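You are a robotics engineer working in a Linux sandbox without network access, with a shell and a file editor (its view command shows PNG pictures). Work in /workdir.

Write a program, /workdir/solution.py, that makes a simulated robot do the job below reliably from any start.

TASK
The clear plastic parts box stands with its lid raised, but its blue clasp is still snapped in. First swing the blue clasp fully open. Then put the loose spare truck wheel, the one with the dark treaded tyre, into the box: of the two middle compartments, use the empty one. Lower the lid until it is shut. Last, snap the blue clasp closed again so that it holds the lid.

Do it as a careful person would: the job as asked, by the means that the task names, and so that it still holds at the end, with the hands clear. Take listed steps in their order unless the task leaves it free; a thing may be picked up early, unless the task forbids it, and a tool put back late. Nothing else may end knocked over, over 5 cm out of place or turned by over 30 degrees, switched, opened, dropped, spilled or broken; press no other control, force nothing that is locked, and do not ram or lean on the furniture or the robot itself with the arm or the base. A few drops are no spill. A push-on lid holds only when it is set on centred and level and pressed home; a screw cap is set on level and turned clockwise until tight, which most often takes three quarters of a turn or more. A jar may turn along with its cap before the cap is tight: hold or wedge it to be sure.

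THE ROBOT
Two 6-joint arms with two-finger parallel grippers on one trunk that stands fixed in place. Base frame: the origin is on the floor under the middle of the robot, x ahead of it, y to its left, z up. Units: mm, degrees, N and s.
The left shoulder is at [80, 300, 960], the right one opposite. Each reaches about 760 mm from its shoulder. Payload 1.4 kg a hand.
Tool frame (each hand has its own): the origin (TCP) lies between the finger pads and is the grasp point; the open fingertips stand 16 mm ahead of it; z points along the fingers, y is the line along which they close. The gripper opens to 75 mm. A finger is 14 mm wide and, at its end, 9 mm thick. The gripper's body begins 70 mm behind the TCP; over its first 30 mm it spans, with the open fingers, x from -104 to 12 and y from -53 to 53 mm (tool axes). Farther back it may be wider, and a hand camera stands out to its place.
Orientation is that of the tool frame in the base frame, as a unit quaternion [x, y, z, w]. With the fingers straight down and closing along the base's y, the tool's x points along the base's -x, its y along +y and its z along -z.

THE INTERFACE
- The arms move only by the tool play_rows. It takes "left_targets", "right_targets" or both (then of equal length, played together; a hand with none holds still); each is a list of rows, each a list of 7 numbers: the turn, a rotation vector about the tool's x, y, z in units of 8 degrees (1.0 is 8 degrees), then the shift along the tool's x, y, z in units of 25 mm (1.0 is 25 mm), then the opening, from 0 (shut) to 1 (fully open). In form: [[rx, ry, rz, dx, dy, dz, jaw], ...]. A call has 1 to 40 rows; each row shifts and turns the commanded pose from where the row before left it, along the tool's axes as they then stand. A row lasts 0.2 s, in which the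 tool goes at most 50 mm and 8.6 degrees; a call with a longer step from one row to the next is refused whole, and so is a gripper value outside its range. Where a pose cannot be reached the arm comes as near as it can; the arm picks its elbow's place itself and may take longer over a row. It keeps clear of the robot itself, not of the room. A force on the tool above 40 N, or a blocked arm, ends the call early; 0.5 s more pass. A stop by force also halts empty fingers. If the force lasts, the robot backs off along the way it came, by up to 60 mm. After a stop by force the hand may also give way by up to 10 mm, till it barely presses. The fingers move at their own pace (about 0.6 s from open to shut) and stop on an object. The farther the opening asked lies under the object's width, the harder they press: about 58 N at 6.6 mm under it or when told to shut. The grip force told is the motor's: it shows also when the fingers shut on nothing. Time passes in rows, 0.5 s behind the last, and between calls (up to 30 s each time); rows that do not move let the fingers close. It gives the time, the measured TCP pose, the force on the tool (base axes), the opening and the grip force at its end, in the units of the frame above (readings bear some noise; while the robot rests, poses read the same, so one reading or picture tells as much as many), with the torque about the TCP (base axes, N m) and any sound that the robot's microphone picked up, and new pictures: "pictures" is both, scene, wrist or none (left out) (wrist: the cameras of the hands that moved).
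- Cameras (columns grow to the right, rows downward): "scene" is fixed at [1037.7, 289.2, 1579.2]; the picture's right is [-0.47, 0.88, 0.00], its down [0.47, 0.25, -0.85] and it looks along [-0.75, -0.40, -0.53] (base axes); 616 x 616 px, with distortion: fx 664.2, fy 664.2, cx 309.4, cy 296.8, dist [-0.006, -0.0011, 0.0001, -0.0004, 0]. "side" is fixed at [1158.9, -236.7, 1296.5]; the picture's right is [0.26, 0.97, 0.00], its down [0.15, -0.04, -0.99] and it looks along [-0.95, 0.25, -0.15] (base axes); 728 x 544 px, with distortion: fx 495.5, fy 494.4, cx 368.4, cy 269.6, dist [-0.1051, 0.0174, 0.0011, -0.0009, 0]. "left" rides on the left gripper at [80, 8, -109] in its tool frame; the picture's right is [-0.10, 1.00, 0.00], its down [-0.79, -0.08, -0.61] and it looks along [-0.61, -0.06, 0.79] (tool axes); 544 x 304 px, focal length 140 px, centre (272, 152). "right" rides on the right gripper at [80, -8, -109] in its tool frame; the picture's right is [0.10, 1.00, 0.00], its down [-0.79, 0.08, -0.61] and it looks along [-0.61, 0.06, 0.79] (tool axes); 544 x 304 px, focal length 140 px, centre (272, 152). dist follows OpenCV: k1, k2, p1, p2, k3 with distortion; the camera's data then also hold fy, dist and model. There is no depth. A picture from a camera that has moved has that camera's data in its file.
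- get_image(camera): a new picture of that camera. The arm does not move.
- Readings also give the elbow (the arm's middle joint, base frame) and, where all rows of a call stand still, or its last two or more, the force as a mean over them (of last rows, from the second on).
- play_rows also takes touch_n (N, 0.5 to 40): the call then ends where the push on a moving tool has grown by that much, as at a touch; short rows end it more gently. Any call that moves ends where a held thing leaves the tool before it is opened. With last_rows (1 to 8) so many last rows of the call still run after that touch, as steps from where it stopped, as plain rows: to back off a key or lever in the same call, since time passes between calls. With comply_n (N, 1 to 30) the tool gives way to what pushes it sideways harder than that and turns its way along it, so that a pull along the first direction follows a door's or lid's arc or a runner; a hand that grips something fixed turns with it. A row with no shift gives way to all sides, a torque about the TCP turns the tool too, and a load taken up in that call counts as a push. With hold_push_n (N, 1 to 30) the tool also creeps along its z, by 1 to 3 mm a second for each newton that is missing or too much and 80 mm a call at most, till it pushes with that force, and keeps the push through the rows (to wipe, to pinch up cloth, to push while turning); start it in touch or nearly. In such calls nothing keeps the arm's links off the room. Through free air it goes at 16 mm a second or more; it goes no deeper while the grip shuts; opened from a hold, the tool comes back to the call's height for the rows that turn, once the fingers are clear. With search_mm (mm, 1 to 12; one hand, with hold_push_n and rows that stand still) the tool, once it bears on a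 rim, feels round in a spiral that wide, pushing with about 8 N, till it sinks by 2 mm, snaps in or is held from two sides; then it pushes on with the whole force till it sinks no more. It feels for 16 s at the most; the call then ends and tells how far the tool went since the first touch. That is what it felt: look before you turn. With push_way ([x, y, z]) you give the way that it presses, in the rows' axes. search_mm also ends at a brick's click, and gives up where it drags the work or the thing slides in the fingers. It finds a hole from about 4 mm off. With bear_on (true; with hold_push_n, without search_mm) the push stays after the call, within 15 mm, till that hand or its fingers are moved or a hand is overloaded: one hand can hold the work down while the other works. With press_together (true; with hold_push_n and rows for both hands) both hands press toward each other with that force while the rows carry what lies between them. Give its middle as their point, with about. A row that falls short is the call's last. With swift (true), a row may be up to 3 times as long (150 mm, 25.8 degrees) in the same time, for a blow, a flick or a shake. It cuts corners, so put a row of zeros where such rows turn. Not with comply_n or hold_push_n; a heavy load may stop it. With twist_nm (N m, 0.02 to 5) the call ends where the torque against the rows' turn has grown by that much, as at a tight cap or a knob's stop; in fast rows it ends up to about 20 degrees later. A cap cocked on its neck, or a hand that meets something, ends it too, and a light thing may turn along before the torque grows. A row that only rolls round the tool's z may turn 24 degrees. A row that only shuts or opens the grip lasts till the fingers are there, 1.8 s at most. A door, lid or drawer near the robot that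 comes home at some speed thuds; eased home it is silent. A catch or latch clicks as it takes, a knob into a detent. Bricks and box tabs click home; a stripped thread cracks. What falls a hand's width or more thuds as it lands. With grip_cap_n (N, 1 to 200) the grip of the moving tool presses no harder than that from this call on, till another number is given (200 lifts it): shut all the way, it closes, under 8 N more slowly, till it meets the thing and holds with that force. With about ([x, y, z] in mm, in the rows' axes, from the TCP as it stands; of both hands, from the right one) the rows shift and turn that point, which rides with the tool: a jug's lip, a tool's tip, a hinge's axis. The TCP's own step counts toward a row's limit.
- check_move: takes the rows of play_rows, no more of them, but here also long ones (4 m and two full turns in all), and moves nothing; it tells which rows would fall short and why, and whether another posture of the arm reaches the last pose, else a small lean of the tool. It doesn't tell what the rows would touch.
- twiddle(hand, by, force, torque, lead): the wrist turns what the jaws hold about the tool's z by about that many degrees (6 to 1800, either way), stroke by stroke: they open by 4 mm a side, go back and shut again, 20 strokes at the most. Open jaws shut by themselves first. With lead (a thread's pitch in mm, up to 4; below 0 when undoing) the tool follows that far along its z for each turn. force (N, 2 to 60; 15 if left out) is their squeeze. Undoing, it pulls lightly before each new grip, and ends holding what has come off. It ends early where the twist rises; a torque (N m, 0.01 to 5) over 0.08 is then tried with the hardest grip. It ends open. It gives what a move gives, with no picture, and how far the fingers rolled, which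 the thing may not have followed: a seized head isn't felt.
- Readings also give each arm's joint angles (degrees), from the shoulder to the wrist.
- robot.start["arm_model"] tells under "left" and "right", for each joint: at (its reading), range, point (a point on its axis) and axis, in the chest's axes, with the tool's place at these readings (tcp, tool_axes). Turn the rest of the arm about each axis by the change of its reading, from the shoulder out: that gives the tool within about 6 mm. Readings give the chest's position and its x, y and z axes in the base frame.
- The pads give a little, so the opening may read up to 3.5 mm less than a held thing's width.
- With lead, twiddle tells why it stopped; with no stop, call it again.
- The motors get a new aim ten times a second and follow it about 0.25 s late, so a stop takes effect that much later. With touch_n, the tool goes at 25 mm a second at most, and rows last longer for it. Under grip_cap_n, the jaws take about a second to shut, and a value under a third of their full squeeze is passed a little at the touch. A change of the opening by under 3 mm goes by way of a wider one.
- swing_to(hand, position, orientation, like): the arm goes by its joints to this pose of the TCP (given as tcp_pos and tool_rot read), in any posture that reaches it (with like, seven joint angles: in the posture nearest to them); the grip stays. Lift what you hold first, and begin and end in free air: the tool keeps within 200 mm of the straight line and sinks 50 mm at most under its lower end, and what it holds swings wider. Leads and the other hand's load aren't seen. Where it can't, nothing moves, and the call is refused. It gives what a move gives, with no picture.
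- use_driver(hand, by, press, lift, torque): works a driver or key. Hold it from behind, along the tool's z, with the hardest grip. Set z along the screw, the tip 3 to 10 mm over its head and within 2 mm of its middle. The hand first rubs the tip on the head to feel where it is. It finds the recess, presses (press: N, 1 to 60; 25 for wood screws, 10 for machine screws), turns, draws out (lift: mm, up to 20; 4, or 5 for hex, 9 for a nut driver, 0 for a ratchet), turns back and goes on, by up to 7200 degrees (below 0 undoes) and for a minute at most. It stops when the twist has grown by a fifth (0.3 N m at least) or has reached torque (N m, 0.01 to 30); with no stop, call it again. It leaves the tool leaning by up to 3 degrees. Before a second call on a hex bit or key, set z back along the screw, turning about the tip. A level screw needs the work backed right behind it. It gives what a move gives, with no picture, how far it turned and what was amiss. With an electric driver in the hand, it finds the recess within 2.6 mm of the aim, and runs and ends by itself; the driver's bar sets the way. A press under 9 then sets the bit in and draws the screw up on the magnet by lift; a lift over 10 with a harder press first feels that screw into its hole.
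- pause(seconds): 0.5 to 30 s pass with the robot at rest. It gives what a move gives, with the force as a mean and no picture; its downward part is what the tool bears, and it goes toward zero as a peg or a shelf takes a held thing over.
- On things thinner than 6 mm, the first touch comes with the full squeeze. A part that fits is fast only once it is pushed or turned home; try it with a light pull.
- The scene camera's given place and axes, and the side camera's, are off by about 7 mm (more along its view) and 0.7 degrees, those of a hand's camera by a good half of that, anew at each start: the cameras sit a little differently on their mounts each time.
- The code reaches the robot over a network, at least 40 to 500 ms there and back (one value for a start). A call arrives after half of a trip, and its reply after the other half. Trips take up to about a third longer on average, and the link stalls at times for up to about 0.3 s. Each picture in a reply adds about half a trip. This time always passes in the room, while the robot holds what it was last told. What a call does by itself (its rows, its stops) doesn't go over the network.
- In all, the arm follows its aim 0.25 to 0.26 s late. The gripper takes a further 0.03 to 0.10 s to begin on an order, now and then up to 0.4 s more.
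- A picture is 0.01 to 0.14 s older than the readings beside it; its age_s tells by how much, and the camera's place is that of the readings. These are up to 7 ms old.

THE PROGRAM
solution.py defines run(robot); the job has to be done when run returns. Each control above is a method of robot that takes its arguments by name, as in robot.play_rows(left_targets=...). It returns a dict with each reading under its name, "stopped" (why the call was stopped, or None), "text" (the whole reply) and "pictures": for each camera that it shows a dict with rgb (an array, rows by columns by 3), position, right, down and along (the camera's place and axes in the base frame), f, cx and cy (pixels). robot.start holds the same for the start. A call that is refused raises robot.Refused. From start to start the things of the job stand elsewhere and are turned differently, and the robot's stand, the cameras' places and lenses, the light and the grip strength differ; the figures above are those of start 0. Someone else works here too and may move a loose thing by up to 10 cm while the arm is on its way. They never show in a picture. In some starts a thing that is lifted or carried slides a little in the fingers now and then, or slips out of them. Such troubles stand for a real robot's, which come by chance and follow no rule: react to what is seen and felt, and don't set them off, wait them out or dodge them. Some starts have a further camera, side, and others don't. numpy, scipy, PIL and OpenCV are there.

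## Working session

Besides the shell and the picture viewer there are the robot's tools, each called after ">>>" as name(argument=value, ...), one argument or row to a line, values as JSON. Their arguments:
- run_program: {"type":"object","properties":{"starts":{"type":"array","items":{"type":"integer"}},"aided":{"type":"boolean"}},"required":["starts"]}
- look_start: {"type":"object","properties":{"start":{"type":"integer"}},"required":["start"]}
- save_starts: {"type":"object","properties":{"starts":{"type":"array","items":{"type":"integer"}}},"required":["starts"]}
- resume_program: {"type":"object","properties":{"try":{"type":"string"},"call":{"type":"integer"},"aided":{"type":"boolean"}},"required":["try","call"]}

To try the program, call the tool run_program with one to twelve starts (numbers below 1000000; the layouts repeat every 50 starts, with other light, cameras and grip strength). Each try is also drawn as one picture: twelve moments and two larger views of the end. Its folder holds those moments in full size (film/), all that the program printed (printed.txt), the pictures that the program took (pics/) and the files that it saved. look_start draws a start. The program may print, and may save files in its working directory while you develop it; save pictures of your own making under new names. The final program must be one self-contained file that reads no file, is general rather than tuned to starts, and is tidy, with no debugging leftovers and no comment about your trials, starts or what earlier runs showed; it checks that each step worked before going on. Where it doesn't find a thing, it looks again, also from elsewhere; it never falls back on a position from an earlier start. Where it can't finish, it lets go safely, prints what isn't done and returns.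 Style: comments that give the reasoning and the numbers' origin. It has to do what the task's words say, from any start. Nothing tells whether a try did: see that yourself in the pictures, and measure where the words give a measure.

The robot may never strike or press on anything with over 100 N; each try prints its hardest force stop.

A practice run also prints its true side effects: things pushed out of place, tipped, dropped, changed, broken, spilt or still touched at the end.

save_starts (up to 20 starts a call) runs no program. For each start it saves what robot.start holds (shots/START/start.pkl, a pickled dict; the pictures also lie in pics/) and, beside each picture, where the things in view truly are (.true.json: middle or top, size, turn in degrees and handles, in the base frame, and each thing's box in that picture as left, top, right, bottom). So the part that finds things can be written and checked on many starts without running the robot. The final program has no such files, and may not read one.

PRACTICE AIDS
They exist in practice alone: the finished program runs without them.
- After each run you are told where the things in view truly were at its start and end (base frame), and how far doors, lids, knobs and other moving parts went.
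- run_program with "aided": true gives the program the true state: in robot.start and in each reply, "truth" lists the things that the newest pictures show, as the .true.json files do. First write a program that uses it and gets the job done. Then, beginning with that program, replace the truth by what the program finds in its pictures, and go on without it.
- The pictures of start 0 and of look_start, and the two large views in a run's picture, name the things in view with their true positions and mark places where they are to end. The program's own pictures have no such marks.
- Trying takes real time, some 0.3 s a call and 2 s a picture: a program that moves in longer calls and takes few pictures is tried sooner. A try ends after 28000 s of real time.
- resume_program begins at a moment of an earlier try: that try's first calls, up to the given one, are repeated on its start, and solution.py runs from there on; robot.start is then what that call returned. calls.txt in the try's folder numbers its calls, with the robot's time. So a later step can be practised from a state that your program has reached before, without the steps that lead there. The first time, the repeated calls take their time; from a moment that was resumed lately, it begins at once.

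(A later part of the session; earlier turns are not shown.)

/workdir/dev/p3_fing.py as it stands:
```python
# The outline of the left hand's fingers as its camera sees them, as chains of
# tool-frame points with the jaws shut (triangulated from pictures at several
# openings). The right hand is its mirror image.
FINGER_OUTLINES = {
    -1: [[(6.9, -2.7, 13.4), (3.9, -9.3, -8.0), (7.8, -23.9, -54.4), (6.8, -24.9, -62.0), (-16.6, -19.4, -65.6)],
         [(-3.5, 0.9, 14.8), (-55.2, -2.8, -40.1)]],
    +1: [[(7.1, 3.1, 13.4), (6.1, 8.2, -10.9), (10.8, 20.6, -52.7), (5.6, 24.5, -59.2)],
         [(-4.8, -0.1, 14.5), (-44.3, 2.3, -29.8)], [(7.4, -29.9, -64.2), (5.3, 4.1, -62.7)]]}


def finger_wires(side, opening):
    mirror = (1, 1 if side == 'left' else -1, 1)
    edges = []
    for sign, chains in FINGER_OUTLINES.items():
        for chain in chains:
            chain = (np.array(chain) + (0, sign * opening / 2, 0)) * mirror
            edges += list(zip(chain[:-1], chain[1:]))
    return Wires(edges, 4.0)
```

View /workdir/tmp/a.png

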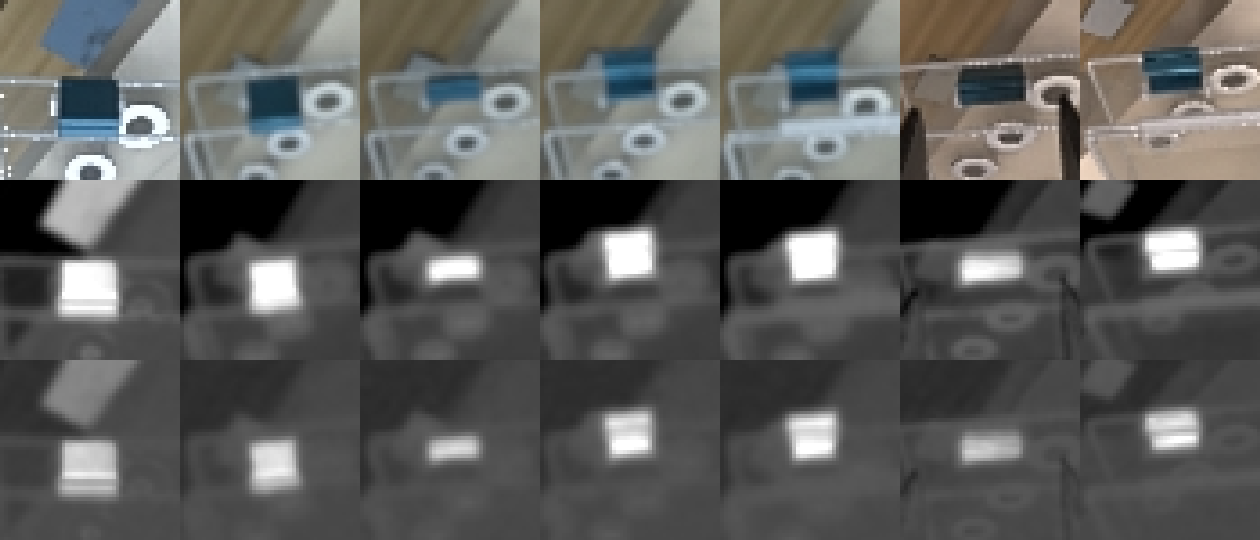

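```bash
cd /workdir && cat mk2.sh && wc -l dev/*.py
```

```text
#!/bin/bash
# ./mk2.sh = with dev hook ; ./mk2.sh final = without
cd /workdir; H=dev/hook2.py; [ "$1" = final ] && H=
cat dev/p1_geom.py dev/p2_view.py dev/p3_fing.py dev/p5_find.py dev/p4_arm.py dev/p6_plan.py dev/p7_job.py $H > solution.py; python3 -m py_compile solution.py
   44 dev/base0.py
   22 dev/dbg.py
   63 dev/exp010.py
    7 dev/exp_head.py
   28 dev/hook.py
   55 dev/hook2.py
   30 dev/kin.py
    1 dev/lib.py
   12 dev/mont.py
  139 dev/p1_geom.py
  166 dev/p2_view.py
   20 dev/p3_fing.py
  208 dev/p4_arm.py
  161 dev/p4_arm_old.py
  100 dev/p5_find.py
   58 dev/p6_plan.py
  396 dev/p7_job.py
   13 dev/show.py
   38 dev/vis0.py
 1561 total
```

```bash
cd /workdir && cat dev/p1_geom.py dev/p2_view.py
```

```text
"""Open the parts box's clasp, stow the spare wheel, lower the lid, snap the clasp shut.

Units are mm and degrees. Poses are 4x4 matrices.

Box frame: origin on the bench under the middle of the box, u along the box
from the hinge to the clasp, v across it toward the clasp's side, z up.

The arms' readings are several mm and degrees off, more than a 22 mm clasp
allows. So each hand finds its own true pose by fitting the box's wireframe
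in its camera, and every fine move is a correction of what that fit shows.
"""
import cv2
import numpy as np
from scipy.ndimage import map_coordinates
from scipy.optimize import least_squares
from scipy.spatial.transform import Rotation

# The box is 285 x 180 x 36 mm. These are the middle lines of its 2.4 mm rims.
RIM_U, RIM_V, RIM_Z, FOOT_Z = 141.3, 88.8, 35.0, 1.1
DIVIDER_U, DIVIDER_Z = 47.5, 34.3
FLOOR_Z = 3.5
HINGE = np.array([-144.0, 0.0, 37.0])
LID_LENGTH = 286.5
# The two middle compartments: their middles on the floor, and their inner size.
COMPARTMENTS = np.array([(0, 44.4, FLOOR_Z), (0, -44.4, FLOOR_Z)])
COMPARTMENT_SIZE = np.array([92.6, 86.4])
# The clasp is 22 mm wide and swings out by 70 degrees. Its parts, as ranges of
# u and z about its pivot when it is shut: the plate, the hook and the foot.
PIVOT = np.array([146.7, 50.0, 22.0])
CLASP_WIDTH, CLASP_OPEN = 22.0, 70.0
CLASP_PARTS = [((5.8, 8.8), (-3, 22)), ((1.8, 8.8), (19, 22)), ((-2, 8.8), (-3, 3))]
WHEEL_RADIUS, WHEEL_HEIGHT = 30.5, 27.0

rng = np.random.default_rng(0)


class Failed(Exception):
    """A step could not be brought about."""


# ---------------------------------------------------------------- geometry

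def pose(position=(0, 0, 0), rotation=np.eye(3)):
    T = np.eye(4)
    T[:3, :3], T[:3, 3] = rotation, position
    return T


def turn(axis, degrees):
    return Rotation.from_euler(axis, degrees, degrees=True).as_matrix()


def inv(T):
    return pose(-T[:3, :3].T @ T[:3, 3], T[:3, :3].T)


def apply(T, points):
    """Points moved by one pose, or by each of a stack of poses."""
    points = np.asarray(points, float)
    if T.ndim == 2:
        return points @ T[:3, :3].T + T[:3, 3]
    return points @ T[:, :3, :3].transpose(0, 2, 1) + T[:, None, :3, 3]


def motion(steps):
    """Poses from rows of [shift, rotation vector]."""
    steps = np.asarray(steps, float)
    T = np.zeros(steps.shape[:-1] + (4, 4))
    T[..., :3, :3] = Rotation.from_rotvec(steps[..., 3:], degrees=True).as_matrix()
    T[..., :3, 3], T[..., 3, 3] = steps[..., :3], 1
    return T


def step_of(T):
    return np.r_[T[:3, 3], Rotation.from_matrix(T[:3, :3]).as_rotvec(degrees=True)]


def unit(vectors):
    return vectors / np.maximum(np.linalg.norm(vectors, axis=-1, keepdims=True), 1e-9)


def heading(vector):
    return np.degrees(np.arctan2(vector[1], vector[0]))


def wrap(degrees):
    return (degrees + 180) % 360 - 180


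def ramp(values, low, high):
    return np.clip((values - low) / (high - low), 0, 1)


def grid(*axes):
    return np.stack(np.meshgrid(*axes, indexing='ij'), -1).reshape(-1, len(axes))


def circle(angles):
    return np.stack([np.cos(angles), np.sin(angles), 0 * angles], -1)


class Wires:
    """Straight edges, sampled as points that each stand for a short stretch."""

    def __init__(self, edges, spacing=12.0):
        self.edges = np.array(edges, float)
        points, stretches = [], []
        for a, b in self.edges:
            n = max(2, int(np.linalg.norm(b - a) / spacing))
            points.append(a + (b - a) * (np.arange(n)[:, None] + 0.5) / n)
            stretches.append(np.tile((b - a) / n, (n, 1)))
        self.points, self.stretches = np.vstack(points), np.vstack(stretches)


def tray_edges():
    U, V = RIM_U, RIM_V
    edges = [[(-U, 0, DIVIDER_Z), (U, 0, DIVIDER_Z)]]
    edges += [[(u, -V, DIVIDER_Z), (u, V, DIVIDER_Z)] for u in (-DIVIDER_U, DIVIDER_U)]
    for z in (FOOT_Z, RIM_Z):
        edges += [[(u, -V, z), (u, V, z)] for u in (-U, U)]
        edges += [[(-U, v, z), (U, v, z)] for v in (-V, V)]
    return edges


def lid_pose(angle):
    """The lid's frame: origin on the hinge, x along the lid, z out of its top."""
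    return pose(HINGE, turn('y', -angle))


def clasp_pose(angle):
    return pose(PIVOT, turn('y', angle))


def lid_edges(angle):
    V, L = RIM_V, LID_LENGTH
    corners = apply(lid_pose(angle), [(20, V, 0), (L, V, 0), (L, -V, 0), (20, -V, 0)])
    return [corners[i:i + 2] for i in range(3)]


# ------------------------------------------------------------------ vision

def rim_lines(rgb):
    """An image in which the box's rims are bright lines, and where they can be.

    The rims are bluish and all behind them is warm or grey, so blue minus red
    shows them evenly, whether lit, glinting or overexposed. They are never
    dark, as the fingertips are.
    """
    grey = cv2.GaussianBlur(rgb.mean(2), (0, 0), 0.7)
    return cv2.GaussianBlur(rgb[..., 2] - rgb[..., 0], (0, 0), 0.6), grey > 0.33 * np.percentile(grey, 90)


def outline_lines(rgb):
    """An image in which the outlines of dark things are bright lines, scaled like the rims."""
    grey = cv2.GaussianBlur(rgb.mean(2), (0, 0), 0.6)
    grey *= 200 / np.percentile(grey, 90)
    dark = cv2.erode(grey, np.ones((5, 5))) < 90
    return np.hypot(*np.gradient(grey)) * dark / 5, dark


class View:
    """One picture with its camera, and the search for known edges in it."""

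    DIRECTIONS = 12

    def __init__(self, picture, lines=rim_lines):
        self.picture = picture
        self.rgb = picture['rgb'].astype(np.float32)
        self.height, self.width = self.rgb.shape[:2]
        axes = np.array([picture['right'], picture['down'], picture['along']]).T
        self.pose = pose(picture['position'], Rotation.from_matrix(axes).as_matrix())
        self.f = np.array([picture['f'], picture.get('fy', picture['f'])])
        self.centre = np.array([picture['cx'], picture['cy']])
        self.dist = np.array(picture.get('dist', np.zeros(5)), float)
        self.lines, self.valid = lines(self.rgb)
        self._ridges = {}

    def project(self, points):
        """Pixels of points given in the camera's frame; far outside if behind it."""
        depth = points[..., 2:]
        xy = np.where(depth > 10, points[..., :2] / np.maximum(depth, 10), 1e3)
        if self.dist.any():
            k1, k2, p1, p2, k3 = self.dist
            x, y = xy[..., 0], xy[..., 1]
            r = np.minimum(x * x + y * y, 1.5)
            g = 1 + r * (k1 + r * (k2 + r * k3))
            xy = np.stack([x * g + 2 * p1 * x * y + p2 * (r + 2 * x * x),
                           y * g + p1 * (r + 2 * y * y) + 2 * p2 * x * y], -1)
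        return xy * self.f + self.centre

    def ray(self, pixel):
        """The unit ray through a pixel, in the camera's frame."""
        ray = np.r_[(np.asarray(pixel, float) - self.centre) / self.f, 1.0]
        for _ in range(5):
            ray[:2] += (pixel - self.project(ray * 100)) / self.f
        return unit(ray)

    def inside(self, pixels, margin=3):
        return ((pixels >= margin) & (pixels < (self.width - margin, self.height - margin))).all(-1)

    def sample(self, image, points):
        """An image's values at points given in the camera's frame; 0 outside it."""
        pixels = self.project(points)
        return map_coordinates(image, [pixels[..., 1], pixels[..., 0]], order=1)

    def tints(self):
        """Log ratios of green and blue to red, and brightness, with the bright, neutral bench as 0, 0, 1."""
        rgb = cv2.GaussianBlur(self.rgb, (0, 0), 0.7)
        grey = rgb.mean(2)
        # The added 8 levels keep the grain of near-black pixels from passing for colour.
        ratios = np.log((rgb[..., 1:] + 8) / (rgb[..., :1] + 8))
        ratios -= np.median(ratios[grey > np.median(grey)], 0)
        return ratios[..., 0], ratios[..., 1], grey / np.percentile(grey, 90)

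    def ridges(self, blur):
        """Per line direction: how much each pixel looks like a rim (0 to 1)."""
        if not self._ridges:
            along, maps = np.arange(-4, 4.1, 0.5), []
            for angle in np.arange(self.DIRECTIONS) * np.pi / self.DIRECTIONS:
                t = np.array([np.cos(angle), np.sin(angle)])
                lines = []
                for side in (0, -3, 3):
                    xy = 8 + along[:, None] * t + side * np.array([-t[1], t[0]])
                    tent = np.maximum(0, 1 - abs(np.arange(17) - xy[:, :, None]))
                    kernel = np.float32(tent[:, 1].T @ tent[:, 0] / len(along))
                    lines.append(cv2.filter2D(self.lines, -1, kernel))
                # Rims stand 4 to 20 levels above both sides; the grain is about 1.
                maps.append(self.valid * np.clip((lines[0] - np.maximum(*lines[1:]) - 0.7) / 3.5, 0, 1))
            self._ridges[0] = np.array(maps, np.float32)
        if blur not in self._ridges:
            self._ridges[blur] = np.array([cv2.GaussianBlur(m, (0, 0), blur) * max(1, blur)
                                           for m in self._ridges[0]]).clip(0, 1)
        return self._ridges[blur]

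    def trace(self, T, wires):
        """Where the wires lie in the picture: pixels, and pixel stretches."""
        pixels = self.project(apply(T, wires.points))
        return pixels, self.project(apply(T, wires.points + 0.1 * wires.stretches)) * 10 - pixels * 10

    def support(self, T, wires, blur=0):
        """Pixels of rim found along the wires at pose(s) T, and pixels of wire not hidden."""
        pixels, stretches = self.trace(T, wires)
        length = np.minimum(np.linalg.norm(stretches, axis=-1), 14) * self.inside(pixels)
        way = np.arctan2(stretches[..., 1], stretches[..., 0]) * self.DIRECTIONS / np.pi
        x, y = (np.rint(pixels[..., i].clip(0, n - 1)).astype(int)
                for i, n in enumerate((self.width, self.height)))
        found = self.ridges(blur)[np.rint(way).astype(int) % self.DIRECTIONS, y, x]
        return (found * length).sum(-1), (length * self.valid[y, x]).sum(-1)

    def rim_points(self, T, wires, reach):
        """The nearest rim across each wire point: indices, pixels, normals and weights."""
        pixels, stretches = self.trace(T, wires)
        index = np.flatnonzero(self.inside(pixels, 5))
        pixels, stretches = pixels[index], stretches[index]
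        t = unit(stretches)
        normal = t[:, ::-1] * (-1, 1)
        across = np.arange(-reach - 2.5, reach + 2.6, 0.5)
        spots = (pixels[:, None, None] + normal[:, None, None] * across[:, None, None]
                 + t[:, None, None] * np.arange(-3, 4)[:, None])
        profile = map_coordinates(self.lines, [spots[..., 1], spots[..., 0]], order=1, mode='nearest').mean(2)
        left, middle, right, across = profile[:, :-10], profile[:, 5:-5], profile[:, 10:], across[5:-5]
        bump, clear = middle - (left + right) / 2, middle - np.maximum(left, right)
        best = np.argmax(np.minimum(bump, 4 + 0.3 * bump) * (clear > 0.5) * np.exp(-0.5 * (across / reach) ** 2), 1)
        rows, k = np.arange(len(index)), best.clip(1, len(across) - 2)
        a, b, c = (bump[rows, k + d] for d in (-1, 0, 1))
        offset = across[k] + 0.5 * np.clip(0.5 * (a - c) / np.minimum(a - 2 * b + c, -1e-3), -1, 1)
        good = (clear[rows, k] > 1.5) & (k == best)
        weight = np.sqrt(np.minimum(np.linalg.norm(stretches, axis=1), 7) / 7)
        return index[good], (pixels + normal * offset[:, None])[good], normal[good], weight[good]

    def polish(self, place, spread, start, wires, reaches):
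        """Least squares on the rims. place(x) is the box in the camera; x has the prior 0 +- spread."""
        x, covariance = start.copy(), np.diag(spread ** 2)
        nudges = np.vstack([np.zeros(6), 0.01 * np.eye(6)])
        for reach in reaches:
            index, pixels, normal, weight = self.rim_points(place(x), wires, reach)
            for _ in range(3):
                misses = ((self.project(apply(place(x + nudges), wires.points[index])) - pixels) * normal).sum(-1)
                slope = (misses[1:] - misses[0]).T / 0.01
                # Rim points are good to 0.4 px; far ones are other lines and count little.
                w = (weight / 0.4) ** 2 / (1 + (misses[0] / (0.22 * reach)) ** 2)
                covariance = np.linalg.inv(slope.T * w @ slope + np.diag(spread ** -2.0))
                x -= covariance @ (slope.T * w @ misses[0] + x / spread ** 2)
        return x, covariance

    def fit(self, place, spread, wires):
        """The best x for place(x): a coarse-to-fine search over the prior, then a polish."""
        spread = np.asarray(spread, float)
        coarse = Wires(wires.edges, 24.0)

        def worth(x, wires, blur):
            found, length = self.support(place(x), wires, blur)
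            return found - 0.15 * length - 4 * ((x / spread) ** 2).sum(-1)

        xs = rng.normal(size=(5000, 6)) * spread
        for blur, keep, shake in ((4, 60, 0.3), (2.5, 30, 0.15), (1.5, 6, 0)):
            xs = xs[np.argsort(-worth(xs, coarse, blur))[:keep]]
            if shake:
                xs = np.vstack([xs, np.repeat(xs, 40, 0) + rng.normal(size=(40 * keep, 6)) * spread * shake])
        fits = [self.polish(place, spread, x, wires, (5, 4, 3, 2, 2)) for x in [np.zeros(6), *xs]]
        x, covariance = max(fits, key=lambda fit: worth(fit[0], wires, 0))
        found, length = self.support(place(x), wires)
        return x, covariance, found, found / max(length, 1)
```

```bash
cd /workdir && cat dev/p3_fing.py dev/p5_find.py dev/p4_arm.py
```

```text
# The outline of the left hand's fingers as its camera sees them, as chains of
# tool-frame points with the jaws shut (triangulated from pictures at several
# openings). The right hand is its mirror image.
FINGER_OUTLINES = {
    -1: [[(6.9, -2.7, 13.4), (3.9, -9.3, -8.0), (7.8, -23.9, -54.4), (6.8, -24.9, -62.0), (-16.6, -19.4, -65.6)],
         [(-3.5, 0.9, 14.8), (-55.2, -2.8, -40.1)]],
    +1: [[(7.1, 3.1, 13.4), (6.1, 8.2, -10.9), (10.8, 20.6, -52.7), (5.6, 24.5, -59.2)],
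         [(-4.8, -0.1, 14.5), (-44.3, 2.3, -29.8)], [(7.4, -29.9, -64.2), (5.3, 4.1, -62.7)]]}


def finger_wires(side, opening):
    mirror = (1, 1 if side == 'left' else -1, 1)
    edges = []
    for sign, chains in FINGER_OUTLINES.items():
        for chain in chains:
            chain = (np.array(chain) + (0, sign * opening / 2, 0)) * mirror
            edges += list(zip(chain[:-1], chain[1:]))
    return Wires(edges, 4.0)


def search_box(view):
    """The box's pose in the camera and the share of its rims that show, with no guess to start from.

    Each teal patch may be the clasp. Behind it the box is tried at all headings
    and at all bench heights that the arms could work on.
    """
    green, blue, _ = view.tints()
    # The clasp's log ratios are 0.3 to 0.8 in green and 0.5 to 1.1 in blue; pure blue things have less green.
    teal = (green > 0.25) & (blue > 0.38) & (green > 0.4 * blue + 0.04)
    count, _, stats, centres = cv2.connectedComponentsWithStats(np.uint8(teal))
    coarse, tries = Wires(tray_edges(), 24.0), []
    for patch in range(1, count):
        ray = view.pose[:3, :3] @ view.ray(centres[patch])
        for height in np.arange(780, 1000, 12):
            distance = (height - view.pose[2, 3]) / min(ray[2], -0.01)
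            place = view.pose[:3, 3] + ray * distance
            # The clasp shows 100 to 700 square mm, and lies within the arms' reach.
            area = stats[patch, cv2.CC_STAT_AREA] * (distance / view.f[0]) ** 2
            if distance > 0 and 40 < area < 1500 and 200 < place[0] < 800 and abs(place[1]) < 600:
                turns = motion([(*place, 0, 0, yaw) for yaw in np.arange(0, 360, 2.0)])
                tries.append(inv(view.pose) @ turns @ pose(-PIVOT - (6, 0, 10)))
    if not tries:
        return np.eye(4), 0.0
    tries = np.vstack(tries)
    found, length = view.support(tries, coarse, 2.5)
    best = tries[np.argmax(found - 0.15 * length)]
    x, _, found, share = view.fit(lambda x: best @ motion(x), (6, 6, 8, 1, 1, 1.5), TRAY)
    return best @ motion(x), share * (found > 200)


def lid_angle(sights, low=2.5, high=105):
    """The lid's angle from pairs of a view and the box in it, and the pixels of edge that speak for it.

    A shut lid's edges are one with the rims, so the search starts above that.
    """
    angles = np.arange(max(low, 2.5), high, 0.5)
    lids = np.array([lid_pose(angle) @ inv(lid_pose(0)) for angle in angles])
    found, length = np.sum([view.support(box @ lids, Wires(lid_edges(0)), 1) for view, box in sights], 0)
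    # Chance lines cover up to a tenth of any wire.
    best = np.argmax(found - 0.1 * length)
    return angles[best], found[best] - 0.1 * length[best]


def clasp_angle(view, box):
    """The angle at which the clasp's outline best covers the bluish pixels, and how well (up to 1)."""
    zoom, size = 4, 200
    corner = view.project(apply(box, PIVOT + (10, 0, 8))) - size / zoom / 2
    bluish = np.float32(ramp(view.tints()[1], 0.05, 0.35))
    seen = cv2.warpAffine(bluish, np.c_[np.eye(2), -corner] * zoom, (size, size))
    angles, scores = np.arange(0, CLASP_OPEN + 1, 2), []
    for angle in angles:
        outline = np.zeros((size, size), np.float32)
        for us, zs in CLASP_PARTS:
            corners = apply(box @ clasp_pose(angle), grid(us, (-CLASP_WIDTH / 2, CLASP_WIDTH / 2), zs))
            cv2.fillConvexPoly(outline, cv2.convexHull(np.int32(np.rint((view.project(corners) - corner) * zoom))), 1)
        outline = cv2.GaussianBlur(outline, (0, 0), zoom)
        # The box's fit is good to half a pixel, so the outline may shift by that much.
        scores.append(cv2.matchTemplate(seen, outline[2:-2, 2:-2], cv2.TM_CCORR_NORMED).max())
    return angles[np.argmax(scores)], max(scores)


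def clutter(view, box, middle):
    """How much small, dark detail a compartment's floor shows; glints and shadows are broad or bright."""
    points = middle + grid(np.arange(-34, 35), np.arange(-31, 32), [4])
    floor = view.sample(view.tints()[2], apply(box, points)).reshape(69, 63)
    dents = cv2.morphologyEx(floor, cv2.MORPH_BLACKHAT, np.ones((15, 15))) / np.maximum(floor.mean(), 0.1)
    return np.percentile(cv2.morphologyEx(dents, cv2.MORPH_OPEN, np.ones((3, 3))), 98)


def search_wheel(view, camera, places):
    """Where among `places` (middles of its underside) the wheel lies flat, and a score up to 1.

    `camera` is the camera's pose in the frame of the places. The wheel shows
    a grey-blue face on a dark tread, with the bright bench all round it.
    """
    green, blue, grey = view.tints()
    face = ramp(blue, 0.08, 0.2) * ramp(blue, 0.85, 0.65) * ramp(green, 0.42, 0.3) * ramp(grey, 0.12, 0.22)
    solid = np.maximum(ramp(blue, 0.12, 0.26), ramp(grey, 0.65, 0.35))
    angles = np.radians(np.arange(7.5, 360, 15))
    # The outline is the upper shoulder on the far side and the lower one on the near side.
    heights = np.where(np.cos(angles) > 0, 2, WHEEL_HEIGHT - 2)[:, None] * (0, 0, 1)

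    def rate(places, band):
        toward = camera[:3, 3] - places
        ring = circle(np.arctan2(toward[:, 1], toward[:, 0])[:, None] + angles)
        top, inner, outer = (view.sample(image, apply(inv(camera), places[:, None] + points)).mean(1) for image, points in (
            (face, ring * np.resize((8, 16, 22), 24)[:, None] + (0, 0, WHEEL_HEIGHT)),
            (solid, ring * (WHEEL_RADIUS - band) + heights),
            (1 - solid, ring * (WHEEL_RADIUS + band) + heights)))
        return top * inner * outer, inner + outer + 0.3 * top

    best = places[np.argmax(rate(places, 8)[0])]
    near = best + grid(np.arange(-9, 10), np.arange(-9, 10), [0])
    best = near[np.argmax(sum(rate(near, band)[1] for band in (1.5, 3, 5)))]
    return best, rate(best[None], 6)[0][0]


TRAY = Wires(tray_edges())


# -------------------------------------------------------------------- arms

def hand_axes(yaw, pitch, roll=0.0):
    """Tool axes with the fingers leaning `pitch` from straight down toward `yaw`."""
    return turn('z', yaw) @ turn('y', 180 - pitch) @ turn('z', roll)


def between(a, b, shift, spin):
    """Poses on the straight way from a to b, at most `shift` mm and `spin` degrees apart."""
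    move, rotation = b[:3, 3] - a[:3, 3], step_of(inv(a) @ b)[3:]
    n = int(np.ceil(max(np.linalg.norm(move) / shift, np.linalg.norm(rotation) / spin, 1e-3)))
    return [pose(a[:3, 3] + move * k / n, a[:3, :3] @ motion(np.r_[0, 0, 0, rotation * k / n])[:3, :3])
            for k in range(1, n + 1)]


class Chain:
    """An arm's kinematics, to pick poses and ways that its joints can take."""

    def __init__(self, start, side):
        model = start['arm_model'][side]
        chest = pose(start['chest position'], np.array(start['chest axes']).T)
        self.used = [i for i, axis in enumerate(model['axis']) if any(axis)]
        self.axes = unit(np.array(model['axis'])[self.used] @ chest[:3, :3].T)
        self.points = apply(chest, model['point'])[self.used]
        self.rest = np.array(model['at'])[self.used]
        self.low, self.high = np.array(model['range'])[self.used].T
        self.tool = chest @ pose(model['tcp'], Rotation.from_matrix(np.array(model['tool_axes']).T).as_matrix())
        self.base = self.points[0]

    def forward(self, joints):
        """The tool's pose, and each joint's axis and place."""
        turns = Rotation.from_rotvec(self.axes * (joints - self.rest)[:, None], degrees=True).as_matrix()
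        T, axes, points = np.eye(4), [], []
        for R, axis, point in zip(turns, self.axes, self.points):
            axes.append(T[:3, :3] @ axis)
            points.append(apply(T, point))
            T = T @ pose(point - R @ point, R)
        return T @ self.tool, np.array(axes), np.array(points)

    def solve(self, goal):
        """Joints for a pose, and the degrees left to the nearest limit (below 0: out of reach)."""
        joints = self.rest.copy()
        joints[0] += self.axes[0, 2] * wrap(heading(goal[:3, 3] - self.base) - heading(self.tool[:3, 3] - self.base))
        for _ in range(25):
            T, axes, points = self.forward(joints)
            # A radian counts as 200 mm, the length of the hand.
            miss = np.r_[goal[:3, 3] - T[:3, 3], 200 * np.radians(step_of(goal @ inv(T))[3:])]
            if np.linalg.norm(miss) < 0.1:
                return joints, min((joints - self.low).min(), (self.high - joints).min())
            J = np.vstack([np.cross(axes, T[:3, 3] - points).T, 200 * axes.T])
            change = np.degrees(np.linalg.solve(J.T @ J + 30 * np.eye(6), J.T @ miss))
            joints = joints + change * min(1, 25 / abs(change).max())
        return joints, -np.linalg.norm(miss)


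class Belief:
    """The box's pose and each arm's reading error, kept in a Kalman filter.

    The state is the box's shift and heading in its own frame, then for each
    arm the small motion from the tool's read pose to its true one.
    """

    SLOTS = {'left': slice(4, 10), 'right': slice(10, 16)}

    def __init__(self):
        self.box = None
        self.errors = {side: np.eye(4) for side in self.SLOTS}
        self.covariance = np.diag([0.0] * 4 + 2 * ([5.0] * 3 + [2.0] * 3)) ** 2

    def restart(self, box):
        """Begin anew from a fixed camera's find; 7 mm and 0.7 degrees at a metre make some 15 mm."""
        self.box = pose(box[:3, 3], turn('z', heading(box[:3, 0])))
        self.covariance[:4], self.covariance[:, :4] = 0, 0
        self.covariance[:4, :4] = np.diag([15.0, 15.0, 10.0, 1.5]) ** 2

    def doubt(self, shift):
        """The box may have slid by about `shift` mm, and turned about its far end by as much."""
        self.covariance[:4, :4] += np.diag([shift, shift, 0, shift / 4]) ** 2

    def shift_posture(self, side, degrees):
        """The error changes with the posture: by some 3 mm and 0.8 degrees where the joints turn by 50."""
        slot, change = self.SLOTS[side], min(1 + degrees / 25, 5)
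        self.covariance[slot, slot] += np.diag([change] * 3 + [change / 4] * 3) ** 2

    def observe(self, side, read, mount, view, wires):
        """Fit the box in a hand's picture and learn from it. False if it is not there."""
        slot = self.SLOTS[side]
        in_tool = inv(read @ self.errors[side]) @ self.box
        H = np.zeros((6, 16))
        H[:, slot] = -np.eye(6)
        H[:, :4] = np.array([step_of(in_tool @ motion(0.01 * np.eye(6)[i]) @ inv(in_tool)) for i in (0, 1, 2, 5)]).T / 0.01
        expected = H @ self.covariance @ H.T
        root = np.linalg.cholesky(expected)
        x, left, found, share = view.fit(lambda x: inv(mount) @ motion(x @ root.T) @ in_tool, [1.3] * 6, wires)
        self.quality = found, share, root @ x, np.linalg.norm(x)
        if found < 200 or share < 0.5:
            return False
        gain = self.covariance @ H.T @ np.linalg.inv(expected)
        change = gain @ root @ x
        self.covariance -= gain @ (expected - root @ left @ root.T / 1.3 ** 2) @ gain.T
        self.box = self.box @ pose(change[:3], turn('z', change[3]))
        for name, part in self.SLOTS.items():
            self.errors[name] = self.errors[name] @ motion(change[part])
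        # What the linear update leaves over goes to this arm, so that the fit holds exactly.
        self.errors[side] = inv(read) @ self.box @ inv(motion(root @ x) @ in_tool)
        return True


class Arm:
    """One arm. Goals are true poses in the base frame; the belief turns them into readings."""

    def __init__(self, robot, side, belief):
        self.robot, self.side, self.belief = robot, side, belief
        self.chain = Chain(robot.start, side)
        self.heard = []
        self.take(robot.start)
        self.aim = self.read.copy()
        self.jaw = 75.0
        self.joints_at_look = self.joints
        self.told_mount = inv(self.read) @ View(robot.start['pictures'][side]).pose
        self.mount, self.mount_fits = self.told_mount, []

    def take(self, reply):
        side = self.side
        self.read = pose(reply[side + '_tcp_pos'], Rotation.from_quat(reply[side + '_tool_rot']).as_matrix())
        self.opening = reply[side + '_gripper_width']
        self.force = np.array(reply[side + '_contact_force'])
        self.joints = np.array(reply[side + '_joint angles'])
        self.heard.append(str(reply.get('heard') or ''))

    @property
    def error(self):
        return self.belief.errors[self.side]

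    @property
    def pose(self):
        return self.read @ self.error

    @property
    def camera(self):
        return self.pose @ self.mount

    def margin(self, goal):
        return self.chain.solve(goal @ inv(self.error))[1]

    def play(self, aims, jaw=None, **options):
        """Send the aim along these poses."""
        self.jaw = self.jaw if jaw is None else jaw
        for first in range(0, len(aims), 40):
            rows = []
            for before, aim in zip([self.aim] + aims[first:], aims[first:first + 40]):
                step = step_of(inv(before) @ aim)
                rows.append([*(step[3:] / 8).tolist(), *(step[:3] / 25).tolist(), self.jaw / 75])
            reply = self.robot.play_rows(**{self.side + '_targets': rows}, **options)
            self.take(reply)
            trouble = reply['stopped'] or next((reply[key] for key in reply if key.startswith(self.side + ' hand')), None)
            # After a stop, or a row that fell short, the robot's aim is where the tool is.
            self.aim = self.read.copy() if trouble else aim
            if trouble:
                raise Failed(f'the {self.side} arm stopped ({trouble})')

    def follow(self, goals, speed=25.0, jaw=None, **options):
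        """Straight from goal to goal, `speed` mm a row."""
        aims = [self.aim]
        for goal in goals:
            aims += between(aims[-1], goal @ inv(self.error), speed, min(7.0, speed / 1.5))
        self.play(aims[1:], jaw, **options)

    def travel(self, goal, jaw=None):
        """Through free air by the joints, so that no limit is met on the way."""
        start, end = self.chain.solve(self.aim)[0], self.chain.solve(goal @ inv(self.error))[0]
        n = int(abs(end - start).max() / 3.5) + 2
        eased = (1 - np.cos(np.linspace(0, np.pi, n + 1)[1:])) / 2
        goals = [self.chain.forward(start + (end - start) * s)[0] @ self.error for s in eased]
        self.follow(goals[:-1] + [goal], 40.0, jaw)

    def grip(self, jaw, force=200, rows=4):
        self.play([self.aim] * rows, jaw, grip_cap_n=force)

    def nudge(self, shift, speed=8.0, **options):
        """Shift the aim, keeping whatever lead it has over the soft joints."""
        self.play(between(self.aim, pose(shift) @ self.aim, speed, 7.0), **options)

    def settle(self, goal, tolerance=1.0, tries=5, speed=8.0):
        """Work off the few mm by which friction leaves the tool short of a goal."""
        for _ in range(tries):
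            miss = goal[:3, 3] - self.pose[:3, 3]
            if np.linalg.norm(miss) < tolerance:
                break
            self.nudge(miss * min(0.9, 8 / np.linalg.norm(miss)), speed)
        return np.linalg.norm(goal[:3, 3] - self.pose[:3, 3])

    def turned_since_look(self):
        before, self.joints_at_look = self.joints_at_look, self.joints
        return np.linalg.norm(self.joints - before)

    def view(self):
        return View(self.robot.get_image(camera=self.side)['pictures'][self.side])

    def calibrate(self, picture):
        """Find the camera's true seat (some 4 mm off) from the empty fingers' outline."""
        x, _, _, share = View(picture, outline_lines).fit(
            lambda x: inv(self.told_mount) @ motion(x), (4, 3, 4, 0.3, 0.3, 0.3), finger_wires(self.side, self.opening))
        if share > 0.5:
            self.mount_fits.append(x)
            self.mount = inv(motion(np.median(self.mount_fits, 0))) @ self.told_mount
```

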